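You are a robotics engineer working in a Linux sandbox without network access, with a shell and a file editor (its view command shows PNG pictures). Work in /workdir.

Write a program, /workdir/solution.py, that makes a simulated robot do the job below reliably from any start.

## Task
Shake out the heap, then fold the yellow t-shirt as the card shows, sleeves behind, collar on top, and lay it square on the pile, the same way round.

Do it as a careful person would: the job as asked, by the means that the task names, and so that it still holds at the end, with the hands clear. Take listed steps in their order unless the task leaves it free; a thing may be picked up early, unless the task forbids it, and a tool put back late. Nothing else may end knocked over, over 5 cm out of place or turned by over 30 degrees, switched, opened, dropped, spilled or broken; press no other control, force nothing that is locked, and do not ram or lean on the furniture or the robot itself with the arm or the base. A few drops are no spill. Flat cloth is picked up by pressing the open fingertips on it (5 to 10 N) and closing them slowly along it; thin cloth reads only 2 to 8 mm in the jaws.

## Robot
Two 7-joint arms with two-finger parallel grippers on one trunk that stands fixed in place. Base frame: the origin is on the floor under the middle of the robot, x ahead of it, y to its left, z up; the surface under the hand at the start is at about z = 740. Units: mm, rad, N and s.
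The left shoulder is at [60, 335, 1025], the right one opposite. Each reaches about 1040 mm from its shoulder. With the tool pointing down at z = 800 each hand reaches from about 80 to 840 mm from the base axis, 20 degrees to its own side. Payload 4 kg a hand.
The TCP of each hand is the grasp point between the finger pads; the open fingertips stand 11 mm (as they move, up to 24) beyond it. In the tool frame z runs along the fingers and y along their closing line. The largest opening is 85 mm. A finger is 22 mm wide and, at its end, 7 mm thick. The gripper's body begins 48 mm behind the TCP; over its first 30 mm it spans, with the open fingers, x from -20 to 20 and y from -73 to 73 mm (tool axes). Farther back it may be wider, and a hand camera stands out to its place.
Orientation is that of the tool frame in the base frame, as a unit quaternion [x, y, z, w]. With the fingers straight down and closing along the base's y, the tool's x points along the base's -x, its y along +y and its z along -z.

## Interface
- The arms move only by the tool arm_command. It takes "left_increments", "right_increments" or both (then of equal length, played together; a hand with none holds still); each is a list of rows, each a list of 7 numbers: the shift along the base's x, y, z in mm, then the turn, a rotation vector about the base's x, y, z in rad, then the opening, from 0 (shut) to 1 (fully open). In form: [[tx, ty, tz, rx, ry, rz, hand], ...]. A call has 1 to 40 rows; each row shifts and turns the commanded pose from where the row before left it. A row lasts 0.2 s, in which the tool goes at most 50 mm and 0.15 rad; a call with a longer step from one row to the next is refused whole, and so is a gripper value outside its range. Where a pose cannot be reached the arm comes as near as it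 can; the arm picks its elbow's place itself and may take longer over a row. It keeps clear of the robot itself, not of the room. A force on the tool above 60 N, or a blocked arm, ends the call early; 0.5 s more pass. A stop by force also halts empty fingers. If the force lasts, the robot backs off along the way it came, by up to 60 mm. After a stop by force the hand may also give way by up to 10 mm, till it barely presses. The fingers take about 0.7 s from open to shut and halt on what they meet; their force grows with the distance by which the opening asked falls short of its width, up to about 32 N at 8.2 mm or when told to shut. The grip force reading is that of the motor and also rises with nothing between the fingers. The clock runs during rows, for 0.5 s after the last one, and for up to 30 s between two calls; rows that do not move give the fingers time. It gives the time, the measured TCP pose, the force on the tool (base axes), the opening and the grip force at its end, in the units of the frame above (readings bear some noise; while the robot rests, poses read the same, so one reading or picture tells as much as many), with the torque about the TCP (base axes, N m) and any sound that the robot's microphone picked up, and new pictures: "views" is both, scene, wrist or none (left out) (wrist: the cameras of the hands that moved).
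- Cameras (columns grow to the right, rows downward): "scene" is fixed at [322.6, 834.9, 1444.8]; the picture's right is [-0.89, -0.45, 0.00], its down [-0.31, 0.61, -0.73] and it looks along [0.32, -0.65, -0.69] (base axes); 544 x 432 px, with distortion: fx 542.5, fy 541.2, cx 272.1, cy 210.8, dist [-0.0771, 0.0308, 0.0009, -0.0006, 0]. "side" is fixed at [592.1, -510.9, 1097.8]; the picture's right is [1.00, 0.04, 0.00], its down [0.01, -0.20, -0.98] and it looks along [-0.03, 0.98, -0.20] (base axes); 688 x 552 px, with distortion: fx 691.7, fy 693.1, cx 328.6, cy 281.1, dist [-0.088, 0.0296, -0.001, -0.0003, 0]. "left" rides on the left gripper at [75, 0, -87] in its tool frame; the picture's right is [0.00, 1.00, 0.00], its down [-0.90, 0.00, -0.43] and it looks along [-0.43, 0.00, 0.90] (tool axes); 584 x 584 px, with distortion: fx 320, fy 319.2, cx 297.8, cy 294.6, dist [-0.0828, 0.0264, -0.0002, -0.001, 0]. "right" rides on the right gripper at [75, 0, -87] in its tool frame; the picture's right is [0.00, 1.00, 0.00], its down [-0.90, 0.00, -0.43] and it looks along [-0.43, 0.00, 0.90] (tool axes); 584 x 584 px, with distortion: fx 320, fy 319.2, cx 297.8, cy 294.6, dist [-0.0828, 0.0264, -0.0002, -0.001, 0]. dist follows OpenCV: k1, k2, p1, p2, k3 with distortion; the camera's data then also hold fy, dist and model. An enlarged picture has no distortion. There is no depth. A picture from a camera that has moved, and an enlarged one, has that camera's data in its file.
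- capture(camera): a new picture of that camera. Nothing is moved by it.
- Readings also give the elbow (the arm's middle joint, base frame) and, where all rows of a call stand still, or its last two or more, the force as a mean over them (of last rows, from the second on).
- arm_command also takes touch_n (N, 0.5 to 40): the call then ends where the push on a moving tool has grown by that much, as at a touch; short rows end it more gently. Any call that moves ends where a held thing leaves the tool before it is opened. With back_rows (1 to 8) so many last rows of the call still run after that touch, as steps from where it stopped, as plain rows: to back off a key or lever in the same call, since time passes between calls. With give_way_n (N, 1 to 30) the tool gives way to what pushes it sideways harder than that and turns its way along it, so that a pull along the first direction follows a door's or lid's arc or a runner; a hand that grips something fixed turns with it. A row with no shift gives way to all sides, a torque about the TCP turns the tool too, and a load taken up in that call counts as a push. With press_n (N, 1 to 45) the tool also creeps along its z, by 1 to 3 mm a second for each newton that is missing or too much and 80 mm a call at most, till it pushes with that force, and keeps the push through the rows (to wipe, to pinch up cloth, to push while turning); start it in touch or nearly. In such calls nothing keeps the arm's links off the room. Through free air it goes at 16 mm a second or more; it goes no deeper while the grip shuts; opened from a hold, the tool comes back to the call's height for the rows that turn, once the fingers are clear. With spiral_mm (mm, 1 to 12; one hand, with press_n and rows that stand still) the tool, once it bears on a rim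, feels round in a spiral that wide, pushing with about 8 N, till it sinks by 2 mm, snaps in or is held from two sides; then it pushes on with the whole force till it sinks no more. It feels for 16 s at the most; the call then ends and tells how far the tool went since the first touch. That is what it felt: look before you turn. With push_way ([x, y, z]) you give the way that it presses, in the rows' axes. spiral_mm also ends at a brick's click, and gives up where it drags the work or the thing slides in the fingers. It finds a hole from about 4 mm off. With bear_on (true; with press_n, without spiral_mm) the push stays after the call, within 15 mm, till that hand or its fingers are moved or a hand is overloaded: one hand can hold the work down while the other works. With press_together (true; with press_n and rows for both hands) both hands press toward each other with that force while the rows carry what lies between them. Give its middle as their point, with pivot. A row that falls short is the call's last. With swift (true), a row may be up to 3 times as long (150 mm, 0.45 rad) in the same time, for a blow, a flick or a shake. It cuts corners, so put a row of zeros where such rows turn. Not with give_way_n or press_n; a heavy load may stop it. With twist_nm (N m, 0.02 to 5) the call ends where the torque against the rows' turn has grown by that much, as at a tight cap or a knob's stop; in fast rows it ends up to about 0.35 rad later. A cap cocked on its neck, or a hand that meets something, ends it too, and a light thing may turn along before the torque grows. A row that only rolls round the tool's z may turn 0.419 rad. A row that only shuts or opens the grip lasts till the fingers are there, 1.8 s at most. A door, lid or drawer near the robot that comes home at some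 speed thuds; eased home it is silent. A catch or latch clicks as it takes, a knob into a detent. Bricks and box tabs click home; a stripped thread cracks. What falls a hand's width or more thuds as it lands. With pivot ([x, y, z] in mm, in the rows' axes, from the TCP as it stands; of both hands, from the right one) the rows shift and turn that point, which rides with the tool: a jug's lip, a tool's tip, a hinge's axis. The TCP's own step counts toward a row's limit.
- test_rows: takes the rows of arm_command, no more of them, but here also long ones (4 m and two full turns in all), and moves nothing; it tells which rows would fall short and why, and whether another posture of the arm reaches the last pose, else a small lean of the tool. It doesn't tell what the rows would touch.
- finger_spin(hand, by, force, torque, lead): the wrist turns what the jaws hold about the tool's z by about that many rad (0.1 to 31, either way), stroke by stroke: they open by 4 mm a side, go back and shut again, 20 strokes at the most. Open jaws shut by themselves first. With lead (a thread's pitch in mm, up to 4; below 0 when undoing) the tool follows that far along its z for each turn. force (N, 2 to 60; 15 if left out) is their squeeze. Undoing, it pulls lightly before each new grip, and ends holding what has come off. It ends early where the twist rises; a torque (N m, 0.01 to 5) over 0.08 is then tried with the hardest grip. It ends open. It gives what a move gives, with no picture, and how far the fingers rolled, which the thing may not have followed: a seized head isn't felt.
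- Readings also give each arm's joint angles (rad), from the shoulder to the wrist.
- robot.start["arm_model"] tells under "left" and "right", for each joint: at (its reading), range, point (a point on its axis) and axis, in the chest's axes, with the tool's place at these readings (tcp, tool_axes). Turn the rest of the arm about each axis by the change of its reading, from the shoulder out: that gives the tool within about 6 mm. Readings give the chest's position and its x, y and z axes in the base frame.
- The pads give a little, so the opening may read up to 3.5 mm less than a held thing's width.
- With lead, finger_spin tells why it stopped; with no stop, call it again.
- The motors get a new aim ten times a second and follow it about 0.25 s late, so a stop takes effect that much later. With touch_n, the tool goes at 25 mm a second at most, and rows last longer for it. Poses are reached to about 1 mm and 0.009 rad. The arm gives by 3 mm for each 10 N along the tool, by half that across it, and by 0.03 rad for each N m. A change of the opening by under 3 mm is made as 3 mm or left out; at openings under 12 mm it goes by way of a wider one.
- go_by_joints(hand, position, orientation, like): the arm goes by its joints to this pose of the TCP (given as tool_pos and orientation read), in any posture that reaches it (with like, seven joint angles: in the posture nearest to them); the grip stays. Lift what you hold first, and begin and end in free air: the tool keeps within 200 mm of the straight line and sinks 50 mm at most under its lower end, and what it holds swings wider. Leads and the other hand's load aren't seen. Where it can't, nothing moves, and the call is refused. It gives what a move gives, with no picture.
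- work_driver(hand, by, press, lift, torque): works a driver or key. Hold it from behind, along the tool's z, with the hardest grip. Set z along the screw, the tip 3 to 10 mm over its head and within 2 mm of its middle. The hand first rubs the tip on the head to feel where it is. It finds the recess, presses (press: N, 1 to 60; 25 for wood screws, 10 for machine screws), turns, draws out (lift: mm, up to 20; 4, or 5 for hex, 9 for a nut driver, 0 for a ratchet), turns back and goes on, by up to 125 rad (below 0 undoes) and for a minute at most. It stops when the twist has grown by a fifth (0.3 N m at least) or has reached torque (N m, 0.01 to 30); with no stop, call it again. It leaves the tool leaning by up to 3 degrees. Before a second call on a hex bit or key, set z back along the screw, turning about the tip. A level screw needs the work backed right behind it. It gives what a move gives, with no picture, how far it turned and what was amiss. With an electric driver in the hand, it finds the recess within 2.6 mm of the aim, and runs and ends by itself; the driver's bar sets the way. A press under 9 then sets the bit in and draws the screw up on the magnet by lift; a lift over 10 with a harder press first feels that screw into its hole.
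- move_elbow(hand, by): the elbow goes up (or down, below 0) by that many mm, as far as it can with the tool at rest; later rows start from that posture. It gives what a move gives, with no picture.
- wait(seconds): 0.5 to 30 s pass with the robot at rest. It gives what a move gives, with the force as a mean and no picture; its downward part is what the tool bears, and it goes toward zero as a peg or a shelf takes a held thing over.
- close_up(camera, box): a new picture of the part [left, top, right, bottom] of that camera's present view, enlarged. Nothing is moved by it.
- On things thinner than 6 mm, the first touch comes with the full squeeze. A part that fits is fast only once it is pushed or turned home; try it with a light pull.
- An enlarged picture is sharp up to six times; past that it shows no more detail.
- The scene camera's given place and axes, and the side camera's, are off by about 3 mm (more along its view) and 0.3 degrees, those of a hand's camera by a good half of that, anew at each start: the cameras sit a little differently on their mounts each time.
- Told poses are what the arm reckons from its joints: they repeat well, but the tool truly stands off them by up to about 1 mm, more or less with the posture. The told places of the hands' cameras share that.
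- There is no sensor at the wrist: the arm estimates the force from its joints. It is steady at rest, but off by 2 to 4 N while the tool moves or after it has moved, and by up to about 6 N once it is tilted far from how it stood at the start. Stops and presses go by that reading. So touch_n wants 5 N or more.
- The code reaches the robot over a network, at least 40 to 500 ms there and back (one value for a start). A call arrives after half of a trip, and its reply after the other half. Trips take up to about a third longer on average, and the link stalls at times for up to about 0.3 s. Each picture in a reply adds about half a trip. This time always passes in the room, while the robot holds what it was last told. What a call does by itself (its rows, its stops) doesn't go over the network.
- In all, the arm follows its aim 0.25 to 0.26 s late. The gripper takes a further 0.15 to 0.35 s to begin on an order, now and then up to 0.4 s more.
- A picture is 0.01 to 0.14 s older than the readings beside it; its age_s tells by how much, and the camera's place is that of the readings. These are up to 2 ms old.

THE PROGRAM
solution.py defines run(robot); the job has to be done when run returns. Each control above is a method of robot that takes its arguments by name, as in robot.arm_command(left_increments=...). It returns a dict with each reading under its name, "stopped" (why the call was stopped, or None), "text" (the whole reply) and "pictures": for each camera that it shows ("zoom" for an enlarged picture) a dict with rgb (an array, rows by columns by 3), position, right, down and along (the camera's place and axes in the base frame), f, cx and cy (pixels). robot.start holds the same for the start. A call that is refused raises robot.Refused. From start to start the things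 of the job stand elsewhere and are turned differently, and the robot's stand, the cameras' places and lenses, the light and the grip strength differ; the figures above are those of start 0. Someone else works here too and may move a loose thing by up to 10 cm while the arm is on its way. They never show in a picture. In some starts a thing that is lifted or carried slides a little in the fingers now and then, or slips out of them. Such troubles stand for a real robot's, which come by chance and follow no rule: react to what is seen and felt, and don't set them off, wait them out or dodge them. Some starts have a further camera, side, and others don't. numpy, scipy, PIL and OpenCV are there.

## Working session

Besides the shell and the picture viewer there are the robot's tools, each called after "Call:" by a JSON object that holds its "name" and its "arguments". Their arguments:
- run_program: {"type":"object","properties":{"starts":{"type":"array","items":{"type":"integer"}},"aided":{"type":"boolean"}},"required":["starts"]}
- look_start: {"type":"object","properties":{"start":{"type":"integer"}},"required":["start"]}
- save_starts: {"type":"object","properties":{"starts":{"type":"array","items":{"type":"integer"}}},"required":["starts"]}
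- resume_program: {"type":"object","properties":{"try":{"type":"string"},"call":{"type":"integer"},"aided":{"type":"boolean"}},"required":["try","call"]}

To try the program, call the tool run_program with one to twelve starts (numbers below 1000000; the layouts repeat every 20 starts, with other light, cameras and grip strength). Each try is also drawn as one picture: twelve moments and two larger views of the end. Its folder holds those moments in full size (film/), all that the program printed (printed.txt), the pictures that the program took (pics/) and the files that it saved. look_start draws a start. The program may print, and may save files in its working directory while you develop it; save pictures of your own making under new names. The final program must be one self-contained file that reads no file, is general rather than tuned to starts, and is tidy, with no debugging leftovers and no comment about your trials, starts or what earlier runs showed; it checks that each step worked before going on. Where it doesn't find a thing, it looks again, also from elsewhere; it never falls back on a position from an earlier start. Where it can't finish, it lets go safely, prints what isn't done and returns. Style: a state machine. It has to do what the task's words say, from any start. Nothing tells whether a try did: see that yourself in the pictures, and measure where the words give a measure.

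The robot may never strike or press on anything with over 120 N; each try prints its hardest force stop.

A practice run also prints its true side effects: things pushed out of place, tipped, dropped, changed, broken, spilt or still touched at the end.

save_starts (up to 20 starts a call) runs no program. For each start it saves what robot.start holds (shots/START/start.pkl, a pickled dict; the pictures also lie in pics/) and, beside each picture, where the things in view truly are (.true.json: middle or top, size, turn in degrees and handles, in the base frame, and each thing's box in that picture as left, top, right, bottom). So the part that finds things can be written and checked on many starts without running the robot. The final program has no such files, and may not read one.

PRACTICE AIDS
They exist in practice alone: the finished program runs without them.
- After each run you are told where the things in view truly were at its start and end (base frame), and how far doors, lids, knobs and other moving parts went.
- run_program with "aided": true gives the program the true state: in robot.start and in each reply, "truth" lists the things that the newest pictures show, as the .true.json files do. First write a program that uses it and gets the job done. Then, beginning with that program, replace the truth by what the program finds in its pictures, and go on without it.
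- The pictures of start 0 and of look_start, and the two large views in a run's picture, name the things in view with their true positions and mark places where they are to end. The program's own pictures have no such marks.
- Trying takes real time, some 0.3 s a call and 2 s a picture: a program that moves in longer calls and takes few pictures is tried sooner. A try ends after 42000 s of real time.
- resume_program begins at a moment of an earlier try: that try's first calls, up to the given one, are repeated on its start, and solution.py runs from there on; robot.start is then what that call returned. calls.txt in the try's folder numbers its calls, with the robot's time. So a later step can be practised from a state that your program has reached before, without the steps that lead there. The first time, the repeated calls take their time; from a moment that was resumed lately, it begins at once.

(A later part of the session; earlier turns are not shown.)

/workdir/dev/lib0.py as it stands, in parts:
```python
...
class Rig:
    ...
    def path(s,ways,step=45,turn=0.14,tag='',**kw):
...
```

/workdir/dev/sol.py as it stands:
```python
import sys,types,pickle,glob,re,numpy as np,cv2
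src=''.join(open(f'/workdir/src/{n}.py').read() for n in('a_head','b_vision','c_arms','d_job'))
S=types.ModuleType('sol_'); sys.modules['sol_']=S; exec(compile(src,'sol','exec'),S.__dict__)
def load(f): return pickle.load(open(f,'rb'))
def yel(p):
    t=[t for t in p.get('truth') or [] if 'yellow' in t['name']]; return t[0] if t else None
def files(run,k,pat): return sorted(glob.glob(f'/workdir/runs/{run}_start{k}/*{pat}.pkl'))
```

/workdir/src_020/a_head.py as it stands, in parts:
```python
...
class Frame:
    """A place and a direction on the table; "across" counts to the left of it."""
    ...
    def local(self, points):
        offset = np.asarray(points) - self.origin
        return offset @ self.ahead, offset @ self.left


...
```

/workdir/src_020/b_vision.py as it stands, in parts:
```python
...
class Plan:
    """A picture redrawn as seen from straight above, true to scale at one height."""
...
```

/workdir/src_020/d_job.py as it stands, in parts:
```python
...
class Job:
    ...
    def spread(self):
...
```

Call:
{"name": "run_program", "arguments": {"starts": [159,153,151,158,164,168,160,154,156,161,157,179]}}

```text
start 159: the program ran to its end; ended at 216 s after 100 calls; force stops 0; side effects: none; picture: runs/020_start159/film.png
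truly, at the start (base frame, mm): small yellow t-shirt middle [563.0, 421.0, 772.0], its own corners (two of the hem, then the upper outer ends) [[642.0, 425.0, 741.0], [570.0, 416.0, 741.0], [514.0, 519.0, 741.0], [618.0, 344.0, 741.0]], the middle of its top edge [479.0, 443.0, 745.0], 20% lying open; small folded blue t-shirt middle [552.0, -5.0, 785.0], turned -97.0 degrees; small folded cream t-shirt middle [550.0, -20.0, 764.0], turned -99.0 degrees; shirt pile board middle [550.0, -10.0, 747.0], turned -98.0 degrees
truly, at the end (base frame, mm): small yellow t-shirt middle [538.0, -2.0, 810.0], its own corners (two of the hem, then the upper outer ends) [[633.0, -1.0, 808.0], [640.0, -51.0, 802.0], [555.0, -3.0, 820.0], [567.0, -22.0, 811.0]], the middle of its top edge [647.0, -11.0, 799.0], 27% lying open; t-shirt folding card middle [859.0, 400.0, 873.0], turned -73.0 degrees; small folded blue t-shirt middle [552.0, -5.0, 785.0], turned -97.0 degrees; small folded cream t-shirt middle [550.0, -20.0, 764.0], turned -99.0 degrees; shirt pile board middle [550.0, -10.0, 747.0], turned -98.0 degrees
The shirt is 199 x 218 mm, 3 mm and 2 degrees off the pile.

start 153: the program ran to its end; ended at 220 s after 100 calls; force stops 0; side effects: none; picture: runs/020_start153/film.png
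truly, at the start (base frame, mm): small yellow t-shirt middle [563.0, 421.0, 772.0], its own corners (two of the hem, then the upper outer ends) [[642.0, 425.0, 741.0], [570.0, 416.0, 741.0], [514.0, 519.0, 741.0], [618.0, 344.0, 741.0]], the middle of its top edge [479.0, 443.0, 745.0], 20% lying open; small folded blue t-shirt middle [526.0, -3.0, 785.0], turned -75.0 degrees; small folded cream t-shirt middle [528.0, -5.0, 764.0], turned -77.0 degrees; shirt pile board middle [526.0, -8.0, 747.0], turned -76.0 degrees
truly, at the end (base frame, mm): small yellow t-shirt middle [504.0, -10.0, 811.0], its own corners (two of the hem, then the upper outer ends) [[601.0, 46.0, 806.0], [579.0, 15.0, 807.0], [502.0, 27.0, 815.0], [534.0, -36.0, 813.0]], the middle of its top edge [610.0, 34.0, 804.0], 26% lying open; t-shirt folding card middle [876.0, 457.0, 873.0], turned -77.0 degrees; small folded blue t-shirt middle [526.0, -3.0, 785.0], turned -75.0 degrees; small folded cream t-shirt middle [528.0, -5.0, 764.0], turned -77.0 degrees; shirt pile board middle [526.0, -8.0, 747.0], turned -76.0 degrees
The shirt is 181 x 225 mm, 6 mm and 3 degrees off the pile.

start 151: the program ran to its end; ended at 227 s after 100 calls; force stops 0; side effects: none; picture: runs/020_start151/film.png
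truly, at the start (base frame, mm): small yellow t-shirt middle [563.0, 421.0, 772.0], its own corners (two of the hem, then the upper outer ends) [[642.0, 425.0, 741.0], [570.0, 416.0, 741.0], [514.0, 519.0, 741.0], [618.0, 344.0, 741.0]], the middle of its top edge [479.0, 443.0, 745.0], 20% lying open; small folded blue t-shirt middle [600.0, -15.0, 785.0], turned -74.0 degrees; small folded cream t-shirt middle [602.0, -17.0, 764.0], turned -77.0 degrees; shirt pile board middle [600.0, -20.0, 747.0], turned -76.0 degrees
truly, at the end (base frame, mm): small yellow t-shirt middle [580.0, -18.0, 812.0], its own corners (two of the hem, then the upper outer ends) [[645.0, 45.0, 807.0], [674.0, -9.0, 811.0], [580.0, 41.0, 821.0], [620.0, -67.0, 810.0]], the middle of its top edge [692.0, 14.0, 797.0], 25% lying open; t-shirt folding card middle [872.0, 411.0, 873.0], turned -84.0 degrees; small folded blue t-shirt middle [599.0, -15.0, 785.0], turned -74.0 degrees; small folded cream t-shirt middle [602.0, -17.0, 764.0], turned -77.0 degrees; shirt pile board middle [600.0, -20.0, 747.0], turned -76.0 degrees
The shirt is 181 x 227 mm, 4 mm and 4 degrees off the pile.

start 158: the program ran to its end; ended at 207 s after 100 calls; force stops 0; side effects: none; picture: runs/020_start158/film.png
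truly, at the start (base frame, mm): small yellow t-shirt middle [563.0, 421.0, 772.0], its own corners (two of the hem, then the upper outer ends) [[642.0, 425.0, 741.0], [570.0, 416.0, 741.0], [514.0, 519.0, 741.0], [618.0, 344.0, 741.0]], the middle of its top edge [479.0, 443.0, 745.0], 20% lying open; small folded blue t-shirt middle [607.0, -14.0, 785.0], turned -83.0 degrees; small folded cream t-shirt middle [610.0, -18.0, 764.0], turned -85.0 degrees; shirt pile board middle [607.0, -19.0, 747.0], turned -84.0 degrees
truly, at the end (base frame, mm): small yellow t-shirt middle [594.0, -18.0, 810.0], its own corners (two of the hem, then the upper outer ends) [[684.0, 5.0, 800.0], [694.0, -49.0, 809.0], [607.0, 17.0, 817.0], [643.0, -21.0, 811.0]], the middle of its top edge [710.0, -12.0, 797.0], 27% lying open; t-shirt folding card middle [895.0, 357.0, 873.0], turned -76.0 degrees; small folded blue t-shirt middle [607.0, -14.0, 785.0], turned -83.0 degrees; small folded cream t-shirt middle [610.0, -18.0, 764.0], turned -85.0 degrees; shirt pile board middle [607.0, -19.0, 747.0], turned -84.0 degrees
The shirt is 191 x 224 mm, 4 mm and 2 degrees off the pile.

start 164: the program ran to its end; ended at 199 s after 100 calls; force stops 0; side effects: none; picture: runs/020_start164/film.png
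truly, at the start (base frame, mm): small yellow t-shirt middle [569.0, 439.0, 772.0], its own corners (two of the hem, then the upper outer ends) [[490.0, 435.0, 741.0], [562.0, 444.0, 741.0], [618.0, 341.0, 741.0], [514.0, 516.0, 741.0]], the middle of its top edge [653.0, 417.0, 745.0], 20% lying open; small folded blue t-shirt middle [536.0, -6.0, 785.0], turned -97.0 degrees; small folded cream t-shirt middle [533.0, -21.0, 764.0], turned -100.0 degrees; shirt pile board middle [534.0, -11.0, 747.0], turned -99.0 degrees
truly, at the end (base frame, mm): small yellow t-shirt middle [521.0, -4.0, 812.0], its own corners (two of the hem, then the upper outer ends) [[620.0, -8.0, 815.0], [611.0, -45.0, 812.0], [559.0, -27.0, 823.0], [545.0, -18.0, 802.0]], the middle of its top edge [629.0, -23.0, 810.0], 24% lying open; t-shirt folding card middle [862.0, 343.0, 873.0], turned -81.0 degrees; small folded blue t-shirt middle [536.0, -6.0, 785.0], turned -97.0 degrees; small folded cream t-shirt middle [533.0, -21.0, 764.0], turned -100.0 degrees; shirt pile board middle [534.0, -11.0, 747.0], turned -99.0 degrees
The shirt is 175 x 220 mm, 4 mm and 0 degrees off the pile.

start 168: the program ran to its end; ended at 192 s after 99 calls; force stops 0; side effects: none; picture: runs/020_start168/film.png
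truly, at the start (base frame, mm): small yellow t-shirt middle [569.0, 439.0, 772.0], its own corners (two of the hem, then the upper outer ends) [[490.0, 434.0, 741.0], [562.0, 443.0, 741.0], [618.0, 341.0, 741.0], [514.0, 516.0, 741.0]], the middle of its top edge [653.0, 417.0, 745.0], 20% lying open; small folded blue t-shirt middle [575.0, -2.0, 785.0], turned -99.0 degrees; small folded cream t-shirt middle [572.0, -15.0, 764.0], turned -102.0 degrees; shirt pile board middle [573.0, -7.0, 747.0], turned -100.0 degrees
truly, at the end (base frame, mm): small yellow t-shirt middle [553.0, 1.0, 811.0], its own corners (two of the hem, then the upper outer ends) [[665.0, -8.0, 805.0], [634.0, -48.0, 817.0], [590.0, 45.0, 812.0], [556.0, -60.0, 809.0]], the middle of its top edge [663.0, -10.0, 808.0], 24% lying open; t-shirt folding card middle [908.0, 383.0, 873.0], turned -100.0 degrees; small folded blue t-shirt middle [575.0, -2.0, 785.0], turned -99.0 degrees; small folded cream t-shirt middle [572.0, -15.0, 764.0], turned -102.0 degrees; shirt pile board middle [573.0, -7.0, 747.0], turned -100.0 degrees
The shirt is 169 x 217 mm, 10 mm and 3 degrees off the pile.

start 160: the program ran to its end; ended at 202 s after 99 calls; force stops 0; side effects: none; picture: runs/020_start160/film.png
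truly, at the start (base frame, mm): small yellow t-shirt middle [569.0, 439.0, 772.0], its own corners (two of the hem, then the upper outer ends) [[490.0, 434.0, 741.0], [562.0, 443.0, 741.0], [618.0, 341.0, 741.0], [514.0, 516.0, 741.0]], the middle of its top edge [653.0, 417.0, 745.0], 20% lying open; small folded blue t-shirt middle [511.0, -29.0, 785.0], turned -92.0 degrees; small folded cream t-shirt middle [509.0, -40.0, 764.0], turned -95.0 degrees; shirt pile board middle [509.0, -34.0, 747.0], turned -93.0 degrees
truly, at the end (base frame, mm): small yellow t-shirt middle [499.0, -32.0, 809.0], its own corners (two of the hem, then the upper outer ends) [[593.0, -27.0, 812.0], [589.0, -83.0, 807.0], [535.0, 20.0, 814.0], [513.0, -86.0, 805.0]], the middle of its top edge [609.0, -39.0, 798.0], 25% lying open; t-shirt folding card middle [899.0, 372.0, 873.0], turned -79.0 degrees; small folded blue t-shirt middle [511.0, -29.0, 785.0], turned -92.0 degrees; small folded cream t-shirt middle [509.0, -40.0, 764.0], turned -95.0 degrees; shirt pile board middle [509.0, -34.0, 747.0], turned -93.0 degrees
The shirt is 178 x 224 mm, 4 mm and 2 degrees off the pile.

start 154: the program ran to its end; ended at 192 s after 99 calls; force stops 0; side effects: none; picture: runs/020_start154/film.png
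truly, at the start (base frame, mm): small yellow t-shirt middle [569.0, 439.0, 772.0], its own corners (two of the hem, then the upper outer ends) [[490.0, 434.0, 741.0], [562.0, 443.0, 741.0], [618.0, 341.0, 741.0], [514.0, 516.0, 741.0]], the middle of its top edge [653.0, 417.0, 745.0], 20% lying open; small folded blue t-shirt middle [575.0, -8.0, 785.0], turned -110.0 degrees; small folded cream t-shirt middle [569.0, -12.0, 764.0], turned -113.0 degrees; shirt pile board middle [572.0, -12.0, 747.0], turned -112.0 degrees
truly, at the end (base frame, mm): small yellow t-shirt middle [566.0, -7.0, 808.0], its own corners (two of the hem, then the upper outer ends) [[670.0, -21.0, 803.0], [643.0, -99.0, 802.0], [598.0, -7.0, 815.0], [580.0, -52.0, 817.0]], the middle of its top edge [672.0, -40.0, 801.0], 27% lying open; t-shirt folding card middle [887.0, 447.0, 873.0], turned -89.0 degrees; small folded blue t-shirt middle [575.0, -8.0, 785.0], turned -110.0 degrees; small folded cream t-shirt middle [569.0, -12.0, 764.0], turned -113.0 degrees; shirt pile board middle [572.0, -12.0, 747.0], turned -112.0 degrees
The shirt is 199 x 222 mm, 4 mm and 1 degrees off the pile.

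start 156: the program ran to its end; ended at 209 s after 99 calls; force stops 0; side effects: none; picture: runs/020_start156/film.png
truly, at the start (base frame, mm): small yellow t-shirt middle [563.0, 421.0, 772.0], its own corners (two of the hem, then the upper outer ends) [[642.0, 425.0, 741.0], [570.0, 416.0, 741.0], [514.0, 519.0, 741.0], [618.0, 344.0, 741.0]], the middle of its top edge [479.0, 443.0, 745.0], 20% lying open; small folded blue t-shirt middle [594.0, -1.0, 785.0], turned -98.0 degrees; small folded cream t-shirt middle [592.0, -15.0, 764.0], turned -101.0 degrees; shirt pile board middle [593.0, -6.0, 747.0], turned -99.0 degrees
truly, at the end (base frame, mm): small yellow t-shirt middle [577.0, 5.0, 812.0], its own corners (two of the hem, then the upper outer ends) [[673.0, 12.0, 797.0], [672.0, -35.0, 812.0], [595.0, 58.0, 817.0], [595.0, -55.0, 811.0]], the middle of its top edge [688.0, 5.0, 801.0], 25% lying open; t-shirt folding card middle [911.0, 303.0, 873.0], turned -89.0 degrees; small folded blue t-shirt middle [594.0, -1.0, 785.0], turned -98.0 degrees; small folded cream t-shirt middle [592.0, -15.0, 764.0], turned -101.0 degrees; shirt pile board middle [592.0, -6.0, 747.0], turned -99.0 degrees
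The shirt is 177 x 224 mm, 5 mm and 5 degrees off the pile.

start 161: the program ran to its end; ended at 197 s after 100 calls; force stops 0; side effects: none; picture: runs/020_start161/film.png
truly, at the start (base frame, mm): small yellow t-shirt middle [563.0, 421.0, 772.0], its own corners (two of the hem, then the upper outer ends) [[642.0, 425.0, 741.0], [570.0, 416.0, 741.0], [514.0, 519.0, 741.0], [618.0, 344.0, 741.0]], the middle of its top edge [479.0, 443.0, 745.0], 20% lying open; small folded blue t-shirt middle [505.0, -7.0, 785.0], turned -79.0 degrees; small folded cream t-shirt middle [507.0, -9.0, 764.0], turned -82.0 degrees; shirt pile board middle [505.0, -12.0, 747.0], turned -80.0 degrees
truly, at the end (base frame, mm): small yellow t-shirt middle [489.0, -12.0, 811.0], its own corners (two of the hem, then the upper outer ends) [[580.0, 53.0, 797.0], [609.0, -35.0, 803.0], [492.0, 28.0, 825.0], [512.0, 31.0, 817.0]], the middle of its top edge [602.0, 3.0, 800.0], 25% lying open; t-shirt folding card middle [853.0, 397.0, 873.0], turned -108.0 degrees; small folded blue t-shirt middle [505.0, -7.0, 785.0], turned -79.0 degrees; small folded cream t-shirt middle [507.0, -9.0, 764.0], turned -82.0 degrees; shirt pile board middle [505.0, -12.0, 747.0], turned -80.0 degrees
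The shirt is 191 x 221 mm, 3 mm and 0 degrees off the pile.

start 157: the program ran to its end; ended at 202 s after 100 calls; force stops 0; side effects: none; picture: runs/020_start157/film.png
truly, at the start (base frame, mm): small yellow t-shirt middle [563.0, 421.0, 772.0], its own corners (two of the hem, then the upper outer ends) [[642.0, 425.0, 741.0], [570.0, 416.0, 741.0], [514.0, 519.0, 741.0], [618.0, 344.0, 741.0]], the middle of its top edge [479.0, 443.0, 745.0], 20% lying open; small folded blue t-shirt middle [609.0, -15.0, 785.0], turned -88.0 degrees; small folded cream t-shirt middle [609.0, -23.0, 764.0], turned -90.0 degrees; shirt pile board middle [608.0, -20.0, 747.0], turned -89.0 degrees
truly, at the end (base frame, mm): small yellow t-shirt middle [590.0, -17.0, 811.0], its own corners (two of the hem, then the upper outer ends) [[698.0, 2.0, 807.0], [695.0, -52.0, 816.0], [602.0, 4.0, 816.0], [628.0, -7.0, 827.0]], the middle of its top edge [702.0, -18.0, 810.0], 26% lying open; t-shirt folding card middle [893.0, 362.0, 873.0], turned -80.0 degrees; small folded blue t-shirt middle [609.0, -15.0, 785.0], turned -88.0 degrees; small folded cream t-shirt middle [609.0, -23.0, 764.0], turned -90.0 degrees; shirt pile board middle [608.0, -20.0, 747.0], turned -89.0 degrees
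The shirt is 185 x 221 mm, 6 mm and 1 degrees off the pile.

start 179: the program ran to its end; ended at 268 s after 114 calls; force stops 0; side effects: none; picture: runs/020_start179/film.png
truly, at the start (base frame, mm): small yellow t-shirt middle [563.0, 421.0, 772.0], its own corners (two of the hem, then the upper outer ends) [[642.0, 425.0, 741.0], [570.0, 416.0, 741.0], [514.0, 519.0, 741.0], [618.0, 344.0, 741.0]], the middle of its top edge [479.0, 443.0, 745.0], 20% lying open; small folded blue t-shirt middle [552.0, -5.0, 785.0], turned -97.0 degrees; small folded cream t-shirt middle [550.0, -20.0, 764.0], turned -99.0 degrees; shirt pile board middle [550.0, -10.0, 747.0], turned -98.0 degrees
truly, at the end (base frame, mm): small yellow t-shirt middle [531.0, 480.0, 753.0], its own corners (two of the hem, then the upper outer ends) [[338.0, 496.0, 720.0], [387.0, 450.0, 747.0], [693.0, 520.0, 748.0], [523.0, 315.0, 747.0]], the middle of its top edge [679.0, 517.0, 742.0], 47% lying open; small folded blue t-shirt middle [552.0, -5.0, 785.0], turned -97.0 degrees; small folded cream t-shirt middle [550.0, -20.0, 764.0], turned -99.0 degrees; shirt pile board middle [550.0, -10.0, 747.0], turned -98.0 degrees
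Missed in 'fold a side in at the hem': the left hand caught too little cloth.
Trouble in 'fold the hem up to the collar': the hem didn't come to lie at the collar.
Trouble in 'shake out the heap': stopped in row 1 (left hand): the held thing left the tool; the commanded pose is now the measured one.
Not done: shake out the heap, and what follows it: it was tried too often.
```

```bash
cd /workdir/dev; python3 t_fan.py 020:159,153,151,158,164,168,160,154,156,161,157 ../out/a.png 11; ls ../runs/020_start179; python3 w.py 020 179 "leftzoom:2:742,leftzoom:3:746,leftzoom:4:746,leftzoom:5:746,leftzoom:6:746,leftzoom:7:746,leftzoom:8:746,leftzoom:9:746,leftzoom:10:746,leftzoom:11:746" ../out/b.png 5 280 280 0.7; cat w.py
```

```text
01_survey_left.pkl
02_survey_right.pkl
03_survey_right.pkl
04_survey_rightzoom.pkl
05_survey_right.pkl
06_survey_rightzoom.pkl
07_assess_left.pkl
08_assess_left.pkl
09_assess_leftzoom.pkl
10_assess_left.pkl
11_assess_left.pkl
12_assess_leftzoom.pkl
13_assess_left.pkl
14_assess_left.pkl
15_assess_leftzoom.pkl
16_fold_sleeve_left.pkl
17_fold_sleeve_left.pkl
18_fold_sleeve_leftzoom.pkl
19_fold_sleeve_left.pkl
20_fold_sleeve_left.pkl
21_fold_sleeve_leftzoom.pkl
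22_look_left.pkl
23_look_left.pkl
24_look_leftzoom.pkl
25_fold_corner_left.pkl
26_fold_corner_left.pkl
27_fold_corner_leftzoom.pkl
28_fold_corner_left.pkl
29_fold_corner_left.pkl
30_fold_corner_leftzoom.pkl
31_fold_hem_left.pkl
32_fold_hem_left.pkl
33_fold_hem_leftzoom.pkl
34_assess_left.pkl
35_assess_left.pkl
36_assess_leftzoom.pkl
37_assess_left.pkl
38_assess_left.pkl
39_assess_leftzoom.pkl
40_assess_left.pkl
41_assess_left.pkl
42_assess_leftzoom.pkl
calls.txt
film
film.png
log.txt
pics
printed.txt
solution.py
# python3 dev/w.py RUN ks pattern:index:z[,pattern:index:z..] out cols halfx halfy scale  -> views centred on the yellow cloth
import sys,glob,pickle; sys.path.insert(0,'/workdir/dev'); import ov,numpy as np,cv2
a=sys.argv; run,ks,pats,out,cols=a[1:6]; hx,hy,s=int(a[6]),int(a[7]),float(a[8]); ims=[]
for k in ks.split(','):
    for pt in pats.split(','):
        p,i,z=pt.split(':'); fs=sorted(glob.glob(f'/workdir/runs/{run}_start{k}/*{p}.pkl')); i=int(i); z=float(z)
        if not -len(fs)<=i<len(fs): ims.append(np.zeros((10,10,3),np.uint8)); continue
        P=pickle.load(open(fs[i],'rb')); im=ov.ortho(P,250,900,-250,750,.25,z).astype(float); r,g,b=np.moveaxis(im,-1,0)
        m=((g-b)/np.maximum(r-b,10)>.68)&((r-b)/np.maximum(r,20)>.4)&(r>40); m=cv2.morphologyEx(m.astype(np.uint8),cv2.MORPH_OPEN,np.ones((3,3)))
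        q=np.argwhere(m); c=(q.min(0)+q.max(0))/2 if len(q) else np.array([80,90]); cx,cy=int(900-c[0]*4),int(750-c[1]*4)
        ims.append(ov.view(fs[i],(cx-hx,cx+hx,cy-hy,cy+hy),s,z))
ov.grid(ims,int(cols),out)
```

View /workdir/out/a.png

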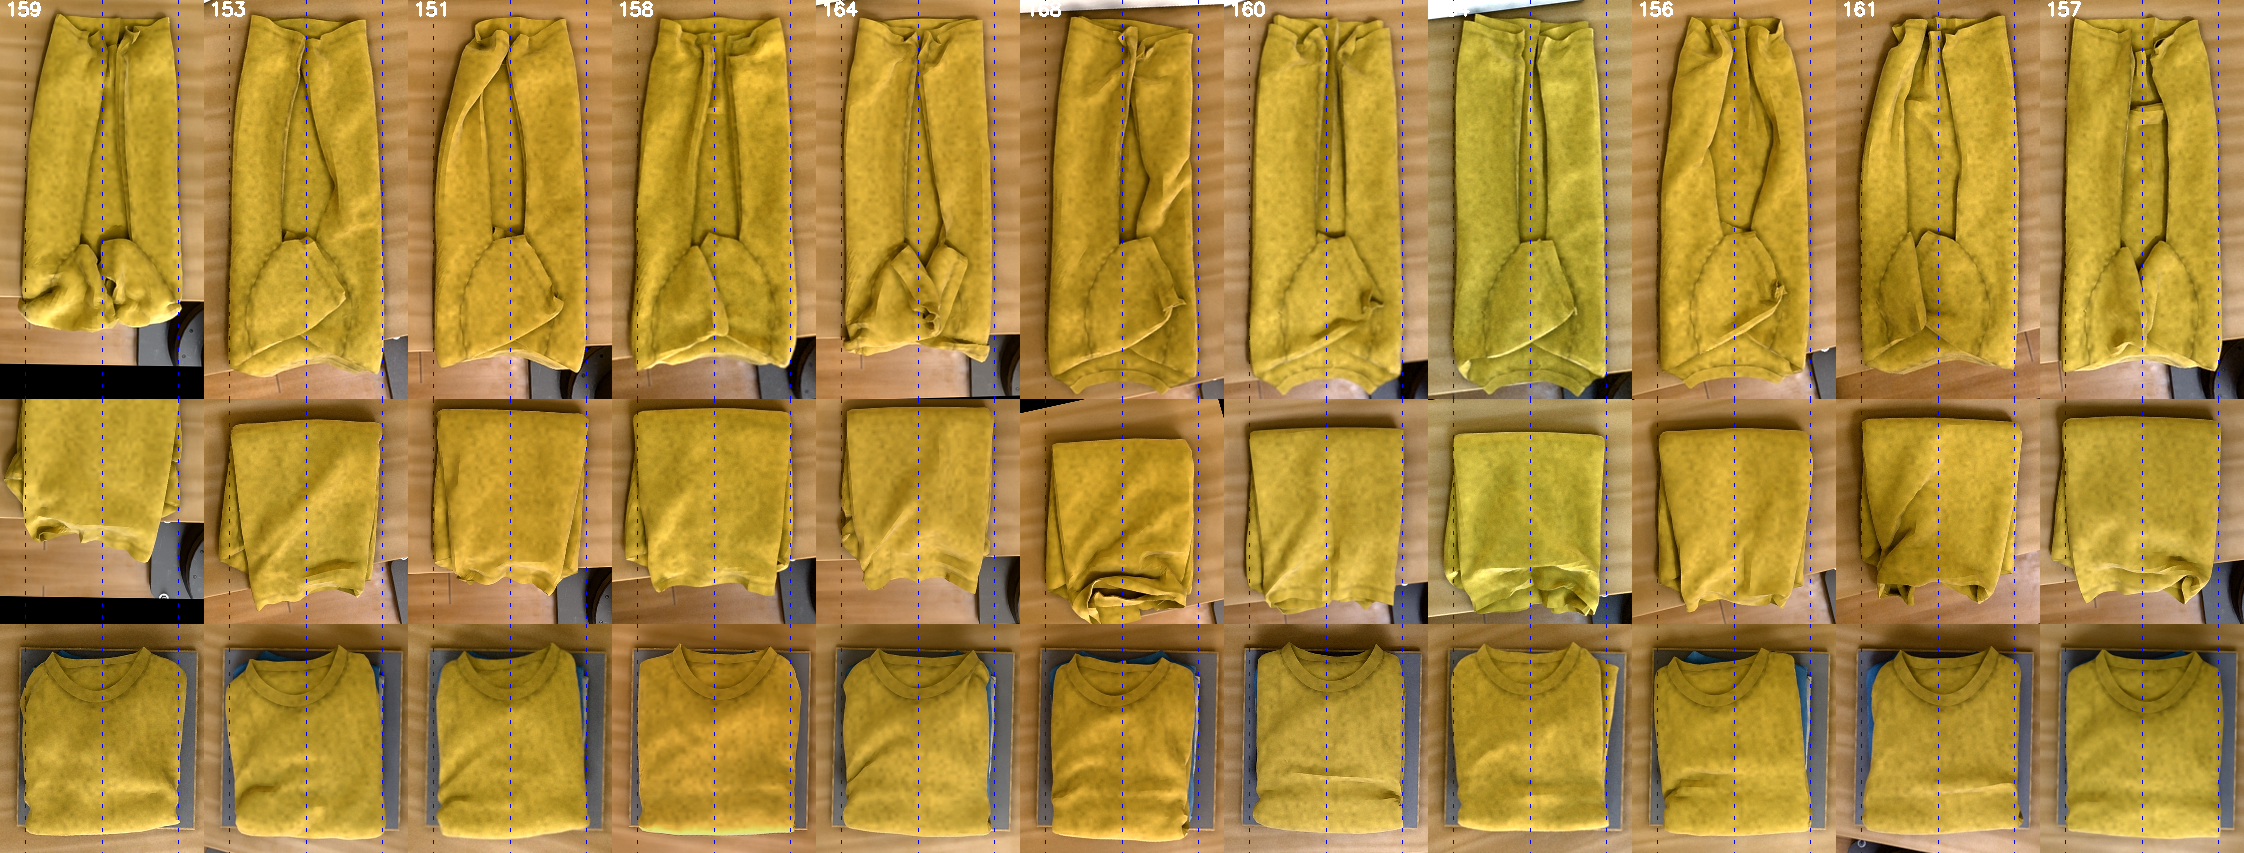

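View /workdir/out/b.png

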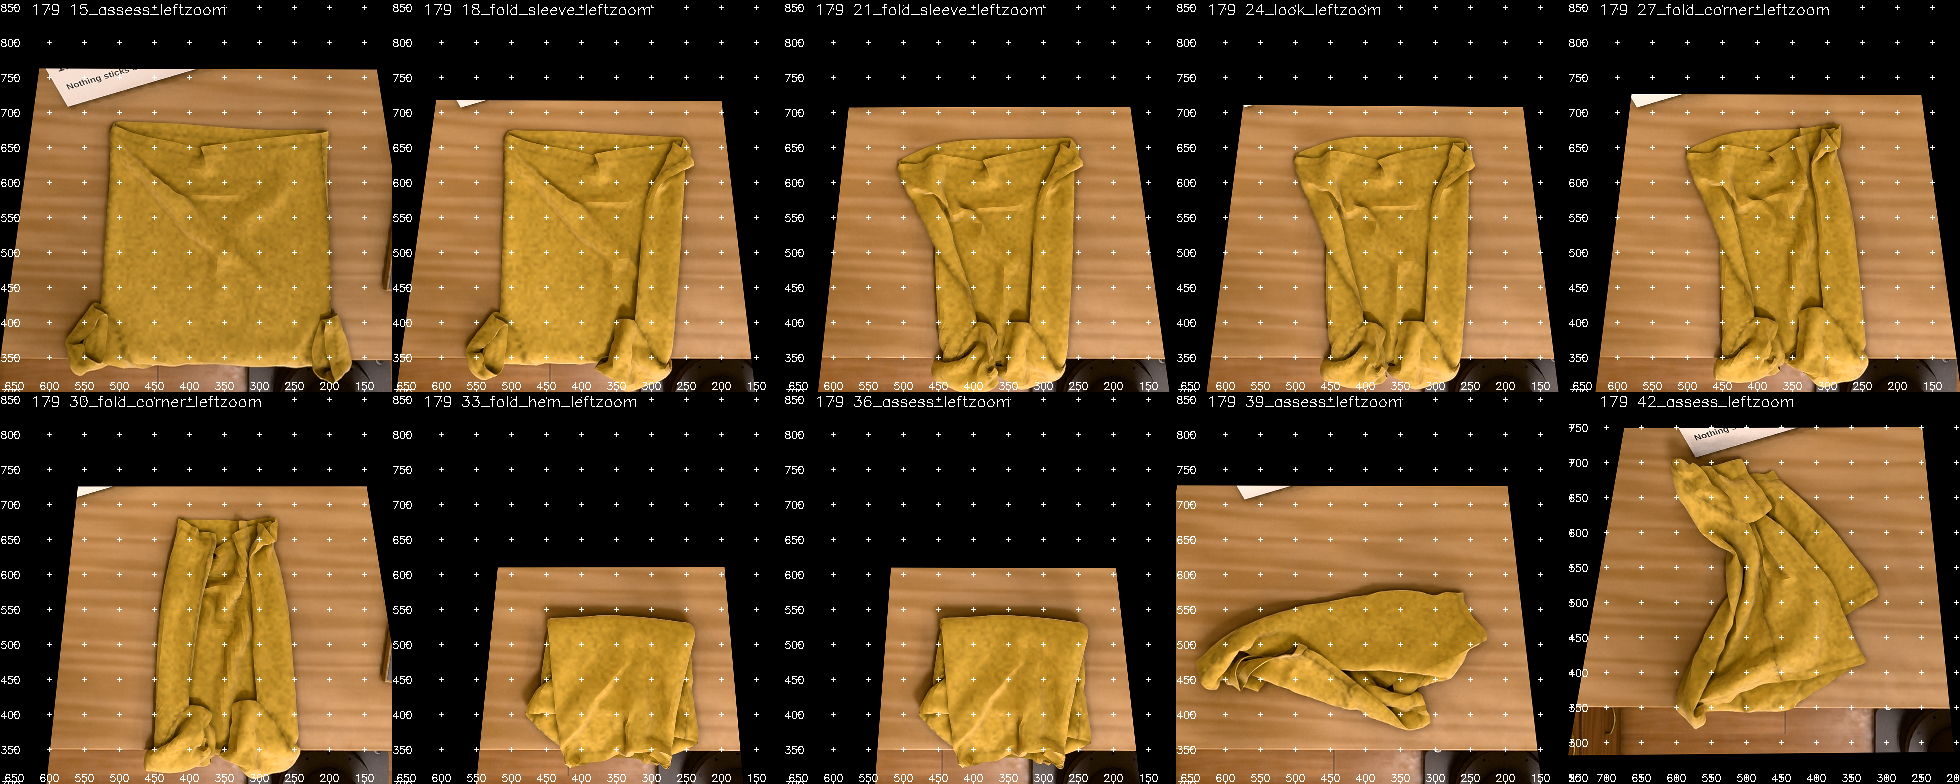

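```bash
cd /workdir; sed -n '/assess FOLD_SLEEVE/,$p' runs/020_start179/log.txt | sed -E 's/J\[[^]]*\]//g' | cut -c1-210; grep place runs/020_start179/log.txt
```

```text
     assess FOLD_SLEEVE hem ([680, 356], -3.1) face_up False top ([245, 364], -0.7)
     sleeve -1 [[0, 0, -194, -184, -164, -162, -161, -159, -156, -155, -156], [0, 0, 210, 209, 179, 163, 161, 159, 158, 155, 156]]
     targets {'left': [374, 186, 740, -1, 0, 0]}
[fold_sleeve.pinch] #38 t=89 real=2197 l:[372,186,746] F[0,-1,5] w32.1 g0 
[fold_sleeve.pinch] #39 t=92 real=2309 l:[372,187,746] F[1,0,7] w3.5 g26 
[fold_sleeve] #40 t=94 real=2393 l:[368,338,777] F[0,-1,0] w3.5 g26 
[fold_sleeve.let_go] #41 t=97 real=2455 l:[368,338,878] F[0,0,-2] w31.6 g0 
[fold_sleeve.look] #42 t=99 real=2464 l:[492,390,1198] F[0,0,-2] w85.3 g0  r:[471,-153,1014] F[-1,-2,2] w85.3 g0 
     sleeve 1 [[0, -53, -92, -95, -97, -100, -103, -104, -106, -119, -108], [0, -19, 203, 188, 156, 154, 154, 153, 152, 152, 152]]
     targets {'left': [374, 548, 740, -1, 0, 0]}
[fold_sleeve.pinch] #46 t=105 real=2501 l:[374,547,746] F[2,1,1] w32.1 g0 
[fold_sleeve.pinch] #47 t=112 real=2745 l:[375,548,746] F[0,-1,8] w4.3 g4 
[fold_sleeve] #48 t=114 real=2847 l:[361,367,777] F[1,0,0] w2.7 g26 
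[fold_sleeve.let_go] #49 t=117 real=2903 l:[361,367,877] F[0,0,-2] w31.6 g0 
[fold_sleeve.look] #50 t=119 real=2912 l:[490,390,1197] F[1,-2,-1] w85.3 g0  r:[471,-153,1014] F[-1,-2,2] w85.3 g0 
     corner -1 top ([244, 362], -0.7) [[0, -45, -93, -97, -99, -100, -102, -102, -103, -113, -100], [0, 76, 94, 90, 93, 96, 97, 118, 139, 151, 41]]
     targets {'left': [631, 252, 740, -1, 28, 0]}
[fold_corner.pinch] #54 t=125 real=2954 l:[630,253,753] F[-1,1,5] w28.4 g1 
[fold_corner.pinch] #55 t=127 real=3020 l:[631,253,752] F[-2,1,6] w0.0 g21 
[fold_corner.pinch.let_go] #56 t=130 real=3071 l:[629,253,848] F[1,1,-1] w28.1 g0 
[look] #57 t=133 real=3082 l:[491,389,1196] F[1,-1,-2] w85.3 g0  r:[471,-154,1014] F[0,-1,2] w85.3 g0 
     corner -1 top ([244, 362], -0.7) [[0, -51, -97, -100, -103, -104, -106, -106, -106, -114, -101], [0, 74, 99, 93, 96, 98, 98, 114, 131, 145, 82]]
     targets {'left': [630, 261, 740, -1, 28, 0]}
[fold_corner.pinch] #61 t=138 real=3117 l:[630,261,751] F[-3,0,4] w34.8 g0 
[fold_corner.pinch] #62 t=141 real=3180 l:[630,262,751] F[-1,1,8] w4.9 g26 
[fold_corner] #63 t=143 real=3252 l:[648,284,755] F[0,0,6] w4.3 g26 
[fold_corner.let_go] #64 t=148 real=3417 l:[648,310,851] F[-1,1,-1] w34.3 g0 
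[fold_corner.look] #65 t=151 real=3431 l:[491,390,1194] F[1,-1,-1] w85.3 g0  r:[471,-154,1014] F[-1,-1,2] w85.3 g0 
     corner 1 top ([242, 348], -0.7) [[0, 0, -105, -100, -95, -92, -87, -82, -73, -63, -62], [0, 0, 113, 105, 107, 108, 110, 122, 141, 158, 127]]
     targets {'left': [642, 494, 740, -1, 28, 0]}
[fold_corner.pinch] #69 t=156 real=3475 l:[641,494,749] F[0,1,2] w27.5 g0 
[fold_corner.pinch] #70 t=159 real=3564 l:[642,493,750] F[0,1,6] w2.4 g26 
[fold_corner] #71 t=161 real=3637 l:[662,397,752] F[-1,1,2] w2.4 g25 
[fold_corner.let_go] #72 t=164 real=3705 l:[661,370,850] F[1,1,-3] w28.4 g0 
[fold_corner.look] #73 t=167 real=3730 l:[490,391,1195] F[0,0,-1] w85.3 g0  r:[471,-154,1014] F[0,-1,2] w85.3 g0 
     strip top ([243, 355], -2.1) [[0, 0, -109, -106, -101, -97, -93, -87, -79, -68, -66], [0, 0, 109, 100, 101, 101, 101, 98, 94, 88, 79]]
     targets {'left': [666, 396, 743, 88, -1, -20], 'right': [668, 299, 743, 88, 2, 48]}
[fold_hem.pinch] #77 t=173 real=3771 l:[665,397,750] F[0,-1,0] w35.9 g0  r:[669,296,754] F[0,0,6] w36.5 g0 
[fold_hem.pinch] #78 t=175 real=3856 l:[665,397,750] F[0,-1,7] w2.7 g26  r:[670,296,754] F[0,0,7] w3.2 g26 
[fold_hem] #79 t=178 real=3934 l:[748,392,770] F[-2,0,-2] w2.4 g26  r:[750,295,770] F[0,0,2] w2.7 g25 
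[fold_hem] #80 t=181 real=4071 l:[357,402,785] F[2,0,-1] w2.4 g26  r:[346,305,785] F[0,0,2] w2.7 g26 
[fold_hem.let_go] #81 t=184 real=4177 l:[343,403,885] F[0,0,-2] w36.5 g0  r:[333,305,886] F[1,0,1] w35.6 g0 
[fold_hem.look] #82 t=188 real=4195 l:[491,344,1195] F[0,0,-1] w85.3 g0  r:[469,-150,1016] F[1,-1,2] w85.3 g0 
[put_down] #86 t=192 real=4220 l:[490,344,1195] F[0,-1,-1] w40.0 g0  r:[469,-151,1016] F[1,-1,2] w40.5 g0 
[assess.look] #87 t=194 real=4230 l:[491,390,1195] F[0,-1,0] w84.8 g0  r:[469,-151,1016] F[1,-1,2] w85.3 g0 
     assess SHAKE hem None face_up False top ([325, 352], -2.1)
     targets {'left': [522, 433, 740, 52, 0, 0], 'right': [376, 247, 740, 52, 0, 0]}
[shake.pinch] #91 t=200 real=4288 l:[521,433,744] F[0,-2,6] w50.5 g2  r:[375,246,742] F[-1,-1,2] w50.5 g0 
[shake.pinch] #92 t=204 real=4559 l:[522,433,747] F[0,-1,6] w8.1 g20  r:[375,249,744] F[-1,2,7] w4.1 g26 
[shake] #93 t=207 real=4785 l:[519,521,1184] F[3,-6,-1] w6.8 g18  r:[519,234,1180] F[0,4,1] w4.1 g26 
[shake] #94 t=208 real=4859 l:[518,549,1182] F[2,0,0] w0.0 g21  r:[521,207,1180] F[0,-1,2] w4.1 g26 
     > stopped in row 1 (left hand): the held thing left the tool; the commanded pose is now the measured one
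[put_down] #95 t=210 real=4920 l:[518,549,1182] F[2,0,0] w40.0 g0 
[put_down.lay_loose] #96 t=216 real=5118 l:[399,760,1120] F[2,-1,0] w40.0 g0  r:[455,570,792] F[0,0,2] w3.5 g26 
[put_down.lay_loose.let_go] #97 t=219 real=5182 r:[455,570,888] F[1,0,3] w49.7 g0 
[assess.look] #98 t=224 real=5202 l:[491,389,1201] F[1,2,0] w85.3 g0  r:[470,-149,1019] F[0,-1,1] w85.3 g0 
     assess SHAKE hem None face_up False top ([325, 352], -2.1)
     targets {'left': [467, 623, 740, 97, 0, 0], 'right': [514, 246, 740, 97, -1, 6]}
[shake.pinch] #102 t=231 real=5255 l:[467,622,747] F[1,0,0] w50.0 g0  r:[514,247,747] F[0,0,2] w50.5 g0 
[shake.pinch] #103 t=238 real=5418 l:[469,623,744] F[2,-2,7] w6.8 g6  r:[515,247,743] F[1,0,6] w2.7 g11 
[shake] #104 t=242 real=5494 l:[518,565,1180] F[1,1,-1] w6.5 g6  r:[518,194,1181] F[0,0,0] w2.7 g11 
[shake] #105 t=243 real=5530 l:[518,589,1180] F[1,-2,-2] w6.5 g6  r:[519,169,1181] F[-1,1,1] w2.7 g11 
[shake] #106 t=244 real=5549 l:[517,598,1180] F[1,-1,-2] w6.5 g6  r:[518,160,1180] F[0,1,1] w2.7 g11 
[shake.shake_between] #107 t=248 real=5613 l:[517,599,1180] F[1,0,-2] w6.5 g6  r:[519,159,1179] F[0,0,0] w2.7 g11 
[shake] #108 t=255 real=5788 l:[683,568,785] F[0,0,-1] w5.9 g5  r:[363,569,785] F[0,-1,1] w2.7 g11 
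[shake.let_go] #109 t=258 real=5844 l:[683,569,884] F[1,1,0] w59.9 g0  r:[364,569,886] F[0,-1,3] w60.8 g0 
[assess.look] #110 t=263 real=5873 l:[489,389,1194] F[2,0,-2] w85.3 g0  r:[469,-151,1016] F[1,0,2] w85.3 g0 
     assess SHAKE hem None face_up False top ([325, 352], -2.1)
[put_down] #114 t=268 real=5892 l:[489,389,1194] F[2,0,-2] w40.0 g0  r:[469,-152,1016] F[0,0,2] w40.5 g0 
     pile ([552, -2], -6.5, 216, 180) 798.7 edge 348.0 place ([707, 356], -2.0)
```

```bash
cd /workdir/dev; cat > t_room.py <<'EOF'
from sol import *
import os
for run in sys.argv[1].split(','):
  for d in sorted(glob.glob(f'/workdir/runs/{run}_start*')):
    f=d+'/01_survey_left.pkl'
    if not os.path.exists(f): continue
    card=S.Plan(load(f),740).card(); L=open(d+'/log.txt').read().split('\n')
    m=re.search(r'place \(\[(\d+), (\d+)\], (-?[\d.]+)\)','\n'.join(L)); P=S.Frame(np.array([float(m[1]),float(m[2])]),float(m[3]))
    i=[i for i,l in enumerate(L) if 'assess FOLD_SLEEVE' in l][0]; m=re.search(r'hem \(\[(\d+), (\d+)\], (-?[\d.]+)\).*top \(\[(\d+), (\d+)\]',L[i]); hem=np.array([float(m[1]),float(m[2])])
    rel=[l for l in L[:i] if l.startswith('[spread] ')][-1]; op=[l for l in L[:i] if l.startswith('[spread.let_go')][-1]; w=float(re.search(r' w([\d.]+)',op)[1])
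    H=[np.array(eval(re.search(h+r':(\[.*?\])',rel)[1]))[:2] for h in 'lr']; al,ac=P.local(card)
    gap=[al[abs(ac-P.local(h)[1])<15].min(initial=999)-P.local(h)[0] for h in H]
    print(run,d.split('start')[1],int(d.split('start')[1])%20,'crossed' if w<34 else 'plain  ','place',P.origin,P.angle,'hands',[round(P.local(h)[0]) for h in H],'hem',round(P.local(hem)[0]),round(float(m[3])-P.angle,1),'hand-card gap',np.round(gap),'overhang',347-int(m[4]))
EOF
python3 t_room.py 016,020; python3 w.py 020 159,153,151,158,164,161,157,156 "leftzoom:2:742" ../out/a.png 4 270 280 0.85
```

```text
016 120 0 plain   place [751. 332.] -6.0 hands [-37, -34] hem -10 0.1 hand-card gap [ 52. 134.] overhang 38
016 121 1 crossed place [749. 422.] -18.0 hands [-49, -45] hem -16 3.3 hand-card gap [59. 58.] overhang 32Traceback (most recent call last):
  File "/workdir/dev/t_room.py", line 11, in <module>
    H=[np.array(eval(re.search(h+r':(\[.*?\])',rel)[1]))[:2] for h in 'lr']; al,ac=P.local(card)
                                                                                   ~~~~~~~^^^^^^
  File "sol", line 64, in local
TypeError: unsupported operand type(s) for -: 'NoneType' and 'float'
```

View /workdir/out/a.png

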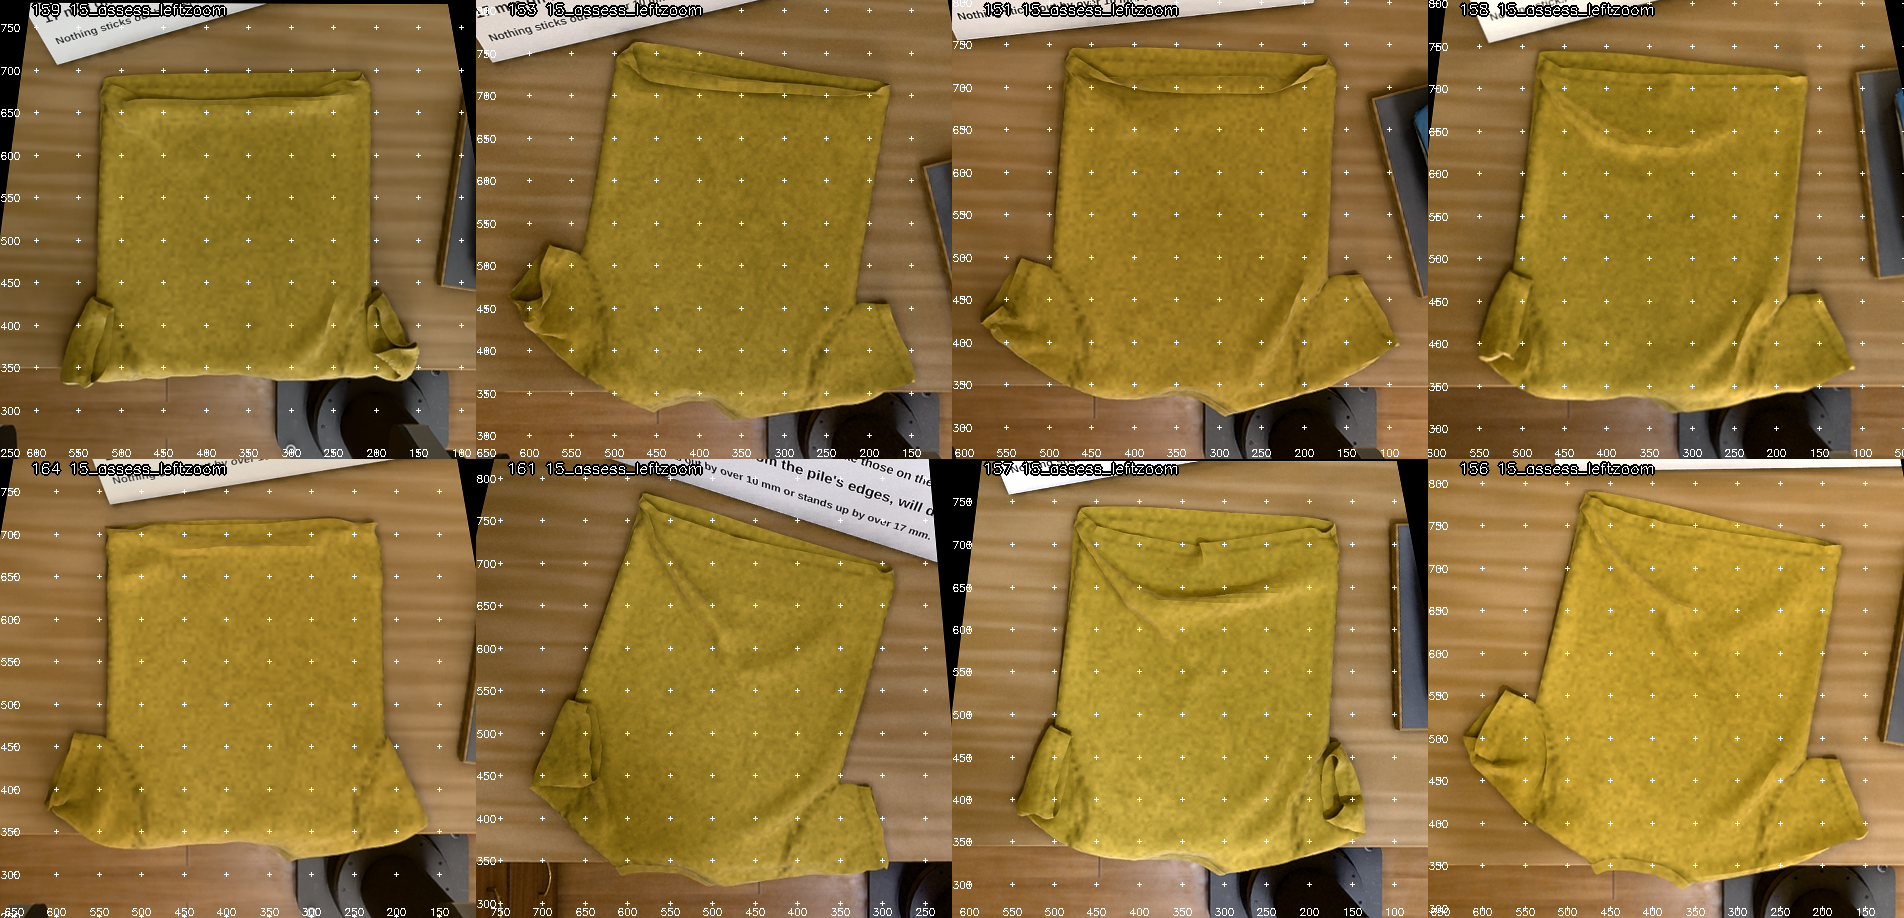

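```bash
cd /workdir/dev; sed -i 's/; L=open(d+/; card=np.array([[2000.,0]]) if card is None else card; L=open(d+/' t_room.py; python3 t_room.py 016,020
```

```text
016 120 0 plain   place [751. 332.] -6.0 hands [-37, -34] hem -10 0.1 hand-card gap [ 52. 134.] overhang 38
016 121 1 crossed place [749. 422.] -18.0 hands [-49, -45] hem -16 3.3 hand-card gap [59. 58.] overhang 32
016 122 2 plain   place [791. 307.] -14.0 hands [-37, -35] hem -8 1.2 hand-card gap [1036. 1034.] overhang -8
016 123 3 plain   place [742. 395.] -12.0 hands [-37, -35] hem -5 -0.8 hand-card gap [  48. 1034.] overhang 35
016 124 4 plain   place [720. 370.] 0.0 hands [-38, -35] hem -23 0.8 hand-card gap [50. 89.] overhang 85
016 125 5 crossed place [793. 304.] -12.0 hands [-59, -53] hem -10 -0.6 hand-card gap [70. 76.] overhang -12
016 126 6 crossed place [769. 324.] -8.0 hands [-48, -46] hem -4 -1.3 hand-card gap [59. 90.] overhang 10
016 127 7 plain   place [758. 410.] -18.0 hands [-37, -34] hem -10 0.2 hand-card gap [48. 46.] overhang 14
016 128 8 plain   place [788. 326.] -12.0 hands [-37, -37] hem -9 0.4 hand-card gap [47. 57.] overhang -5
016 129 9 crossed place [768. 291.] -6.0 hands [-49, -45] hem -12 -3.0 hand-card gap [ 60. 104.] overhang 18
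016 130 10 crossed place [753. 346.] -8.0 hands [-48, -44] hem -4 -0.3 hand-card gap [65. 55.] overhang 28
016 131 11 crossed place [753. 324.] -2.0 hands [-47, -46] hem -19 -2.0 hand-card gap [ 59. 112.] overhang 47
020 151 11 crossed place [752. 324.] -2.0 hands [-48, -47] hem -8 0.0 hand-card gap [ 60. 103.] overhang 37
020 153 13 crossed place [749. 323.] -6.0 hands [-49, -44] hem -10 -4.0 hand-card gap [  61. 1043.] overhang 35
020 154 14 plain   place [766. 321.] -6.0 hands [-37, -35] hem -10 -0.2 hand-card gap [  51. 1034.] overhang 26
020 156 16 crossed place [777. 326.] -10.0 hands [-50, -45] hem -16 -2.8 hand-card gap [ 62. 114.] overhang 12
020 157 17 crossed place [749. 318.] -4.0 hands [-48, -46] hem -10 0.8 hand-card gap [ 61. 133.] overhang 42
020 158 18 crossed place [746. 319.] -4.0 hands [-48, -45] hem -11 -1.5 hand-card gap [  61. 1044.] overhang 45
020 159 19 crossed place [707. 370.] 0.0 hands [-49, -47] hem -11 0.8 hand-card gap [ 62. 147.] overhang 86
020 160 0 plain   place [750. 342.] -6.0 hands [-37, -36] hem -9 0.1 hand-card gap [ 54. 135.] overhang 39
020 161 1 crossed place [749. 423.] -18.0 hands [-49, -44] hem -13 1.0 hand-card gap [59. 56.] overhang 24
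020 164 4 plain   place [726. 380.] 0.0 hands [-38, -35] hem -10 1.2 hand-card gap [49. 90.] overhang 66
020 168 8 plain   place [786. 325.] -12.0 hands [-37, -34] hem -16 0.8 hand-card gap [47. 56.] overhang -3
020 179 19 crossed place [707. 356.] -2.0 hands [-48, -46] hem -27 -1.1 hand-card gap [ 63. 159.] overhang 102
```

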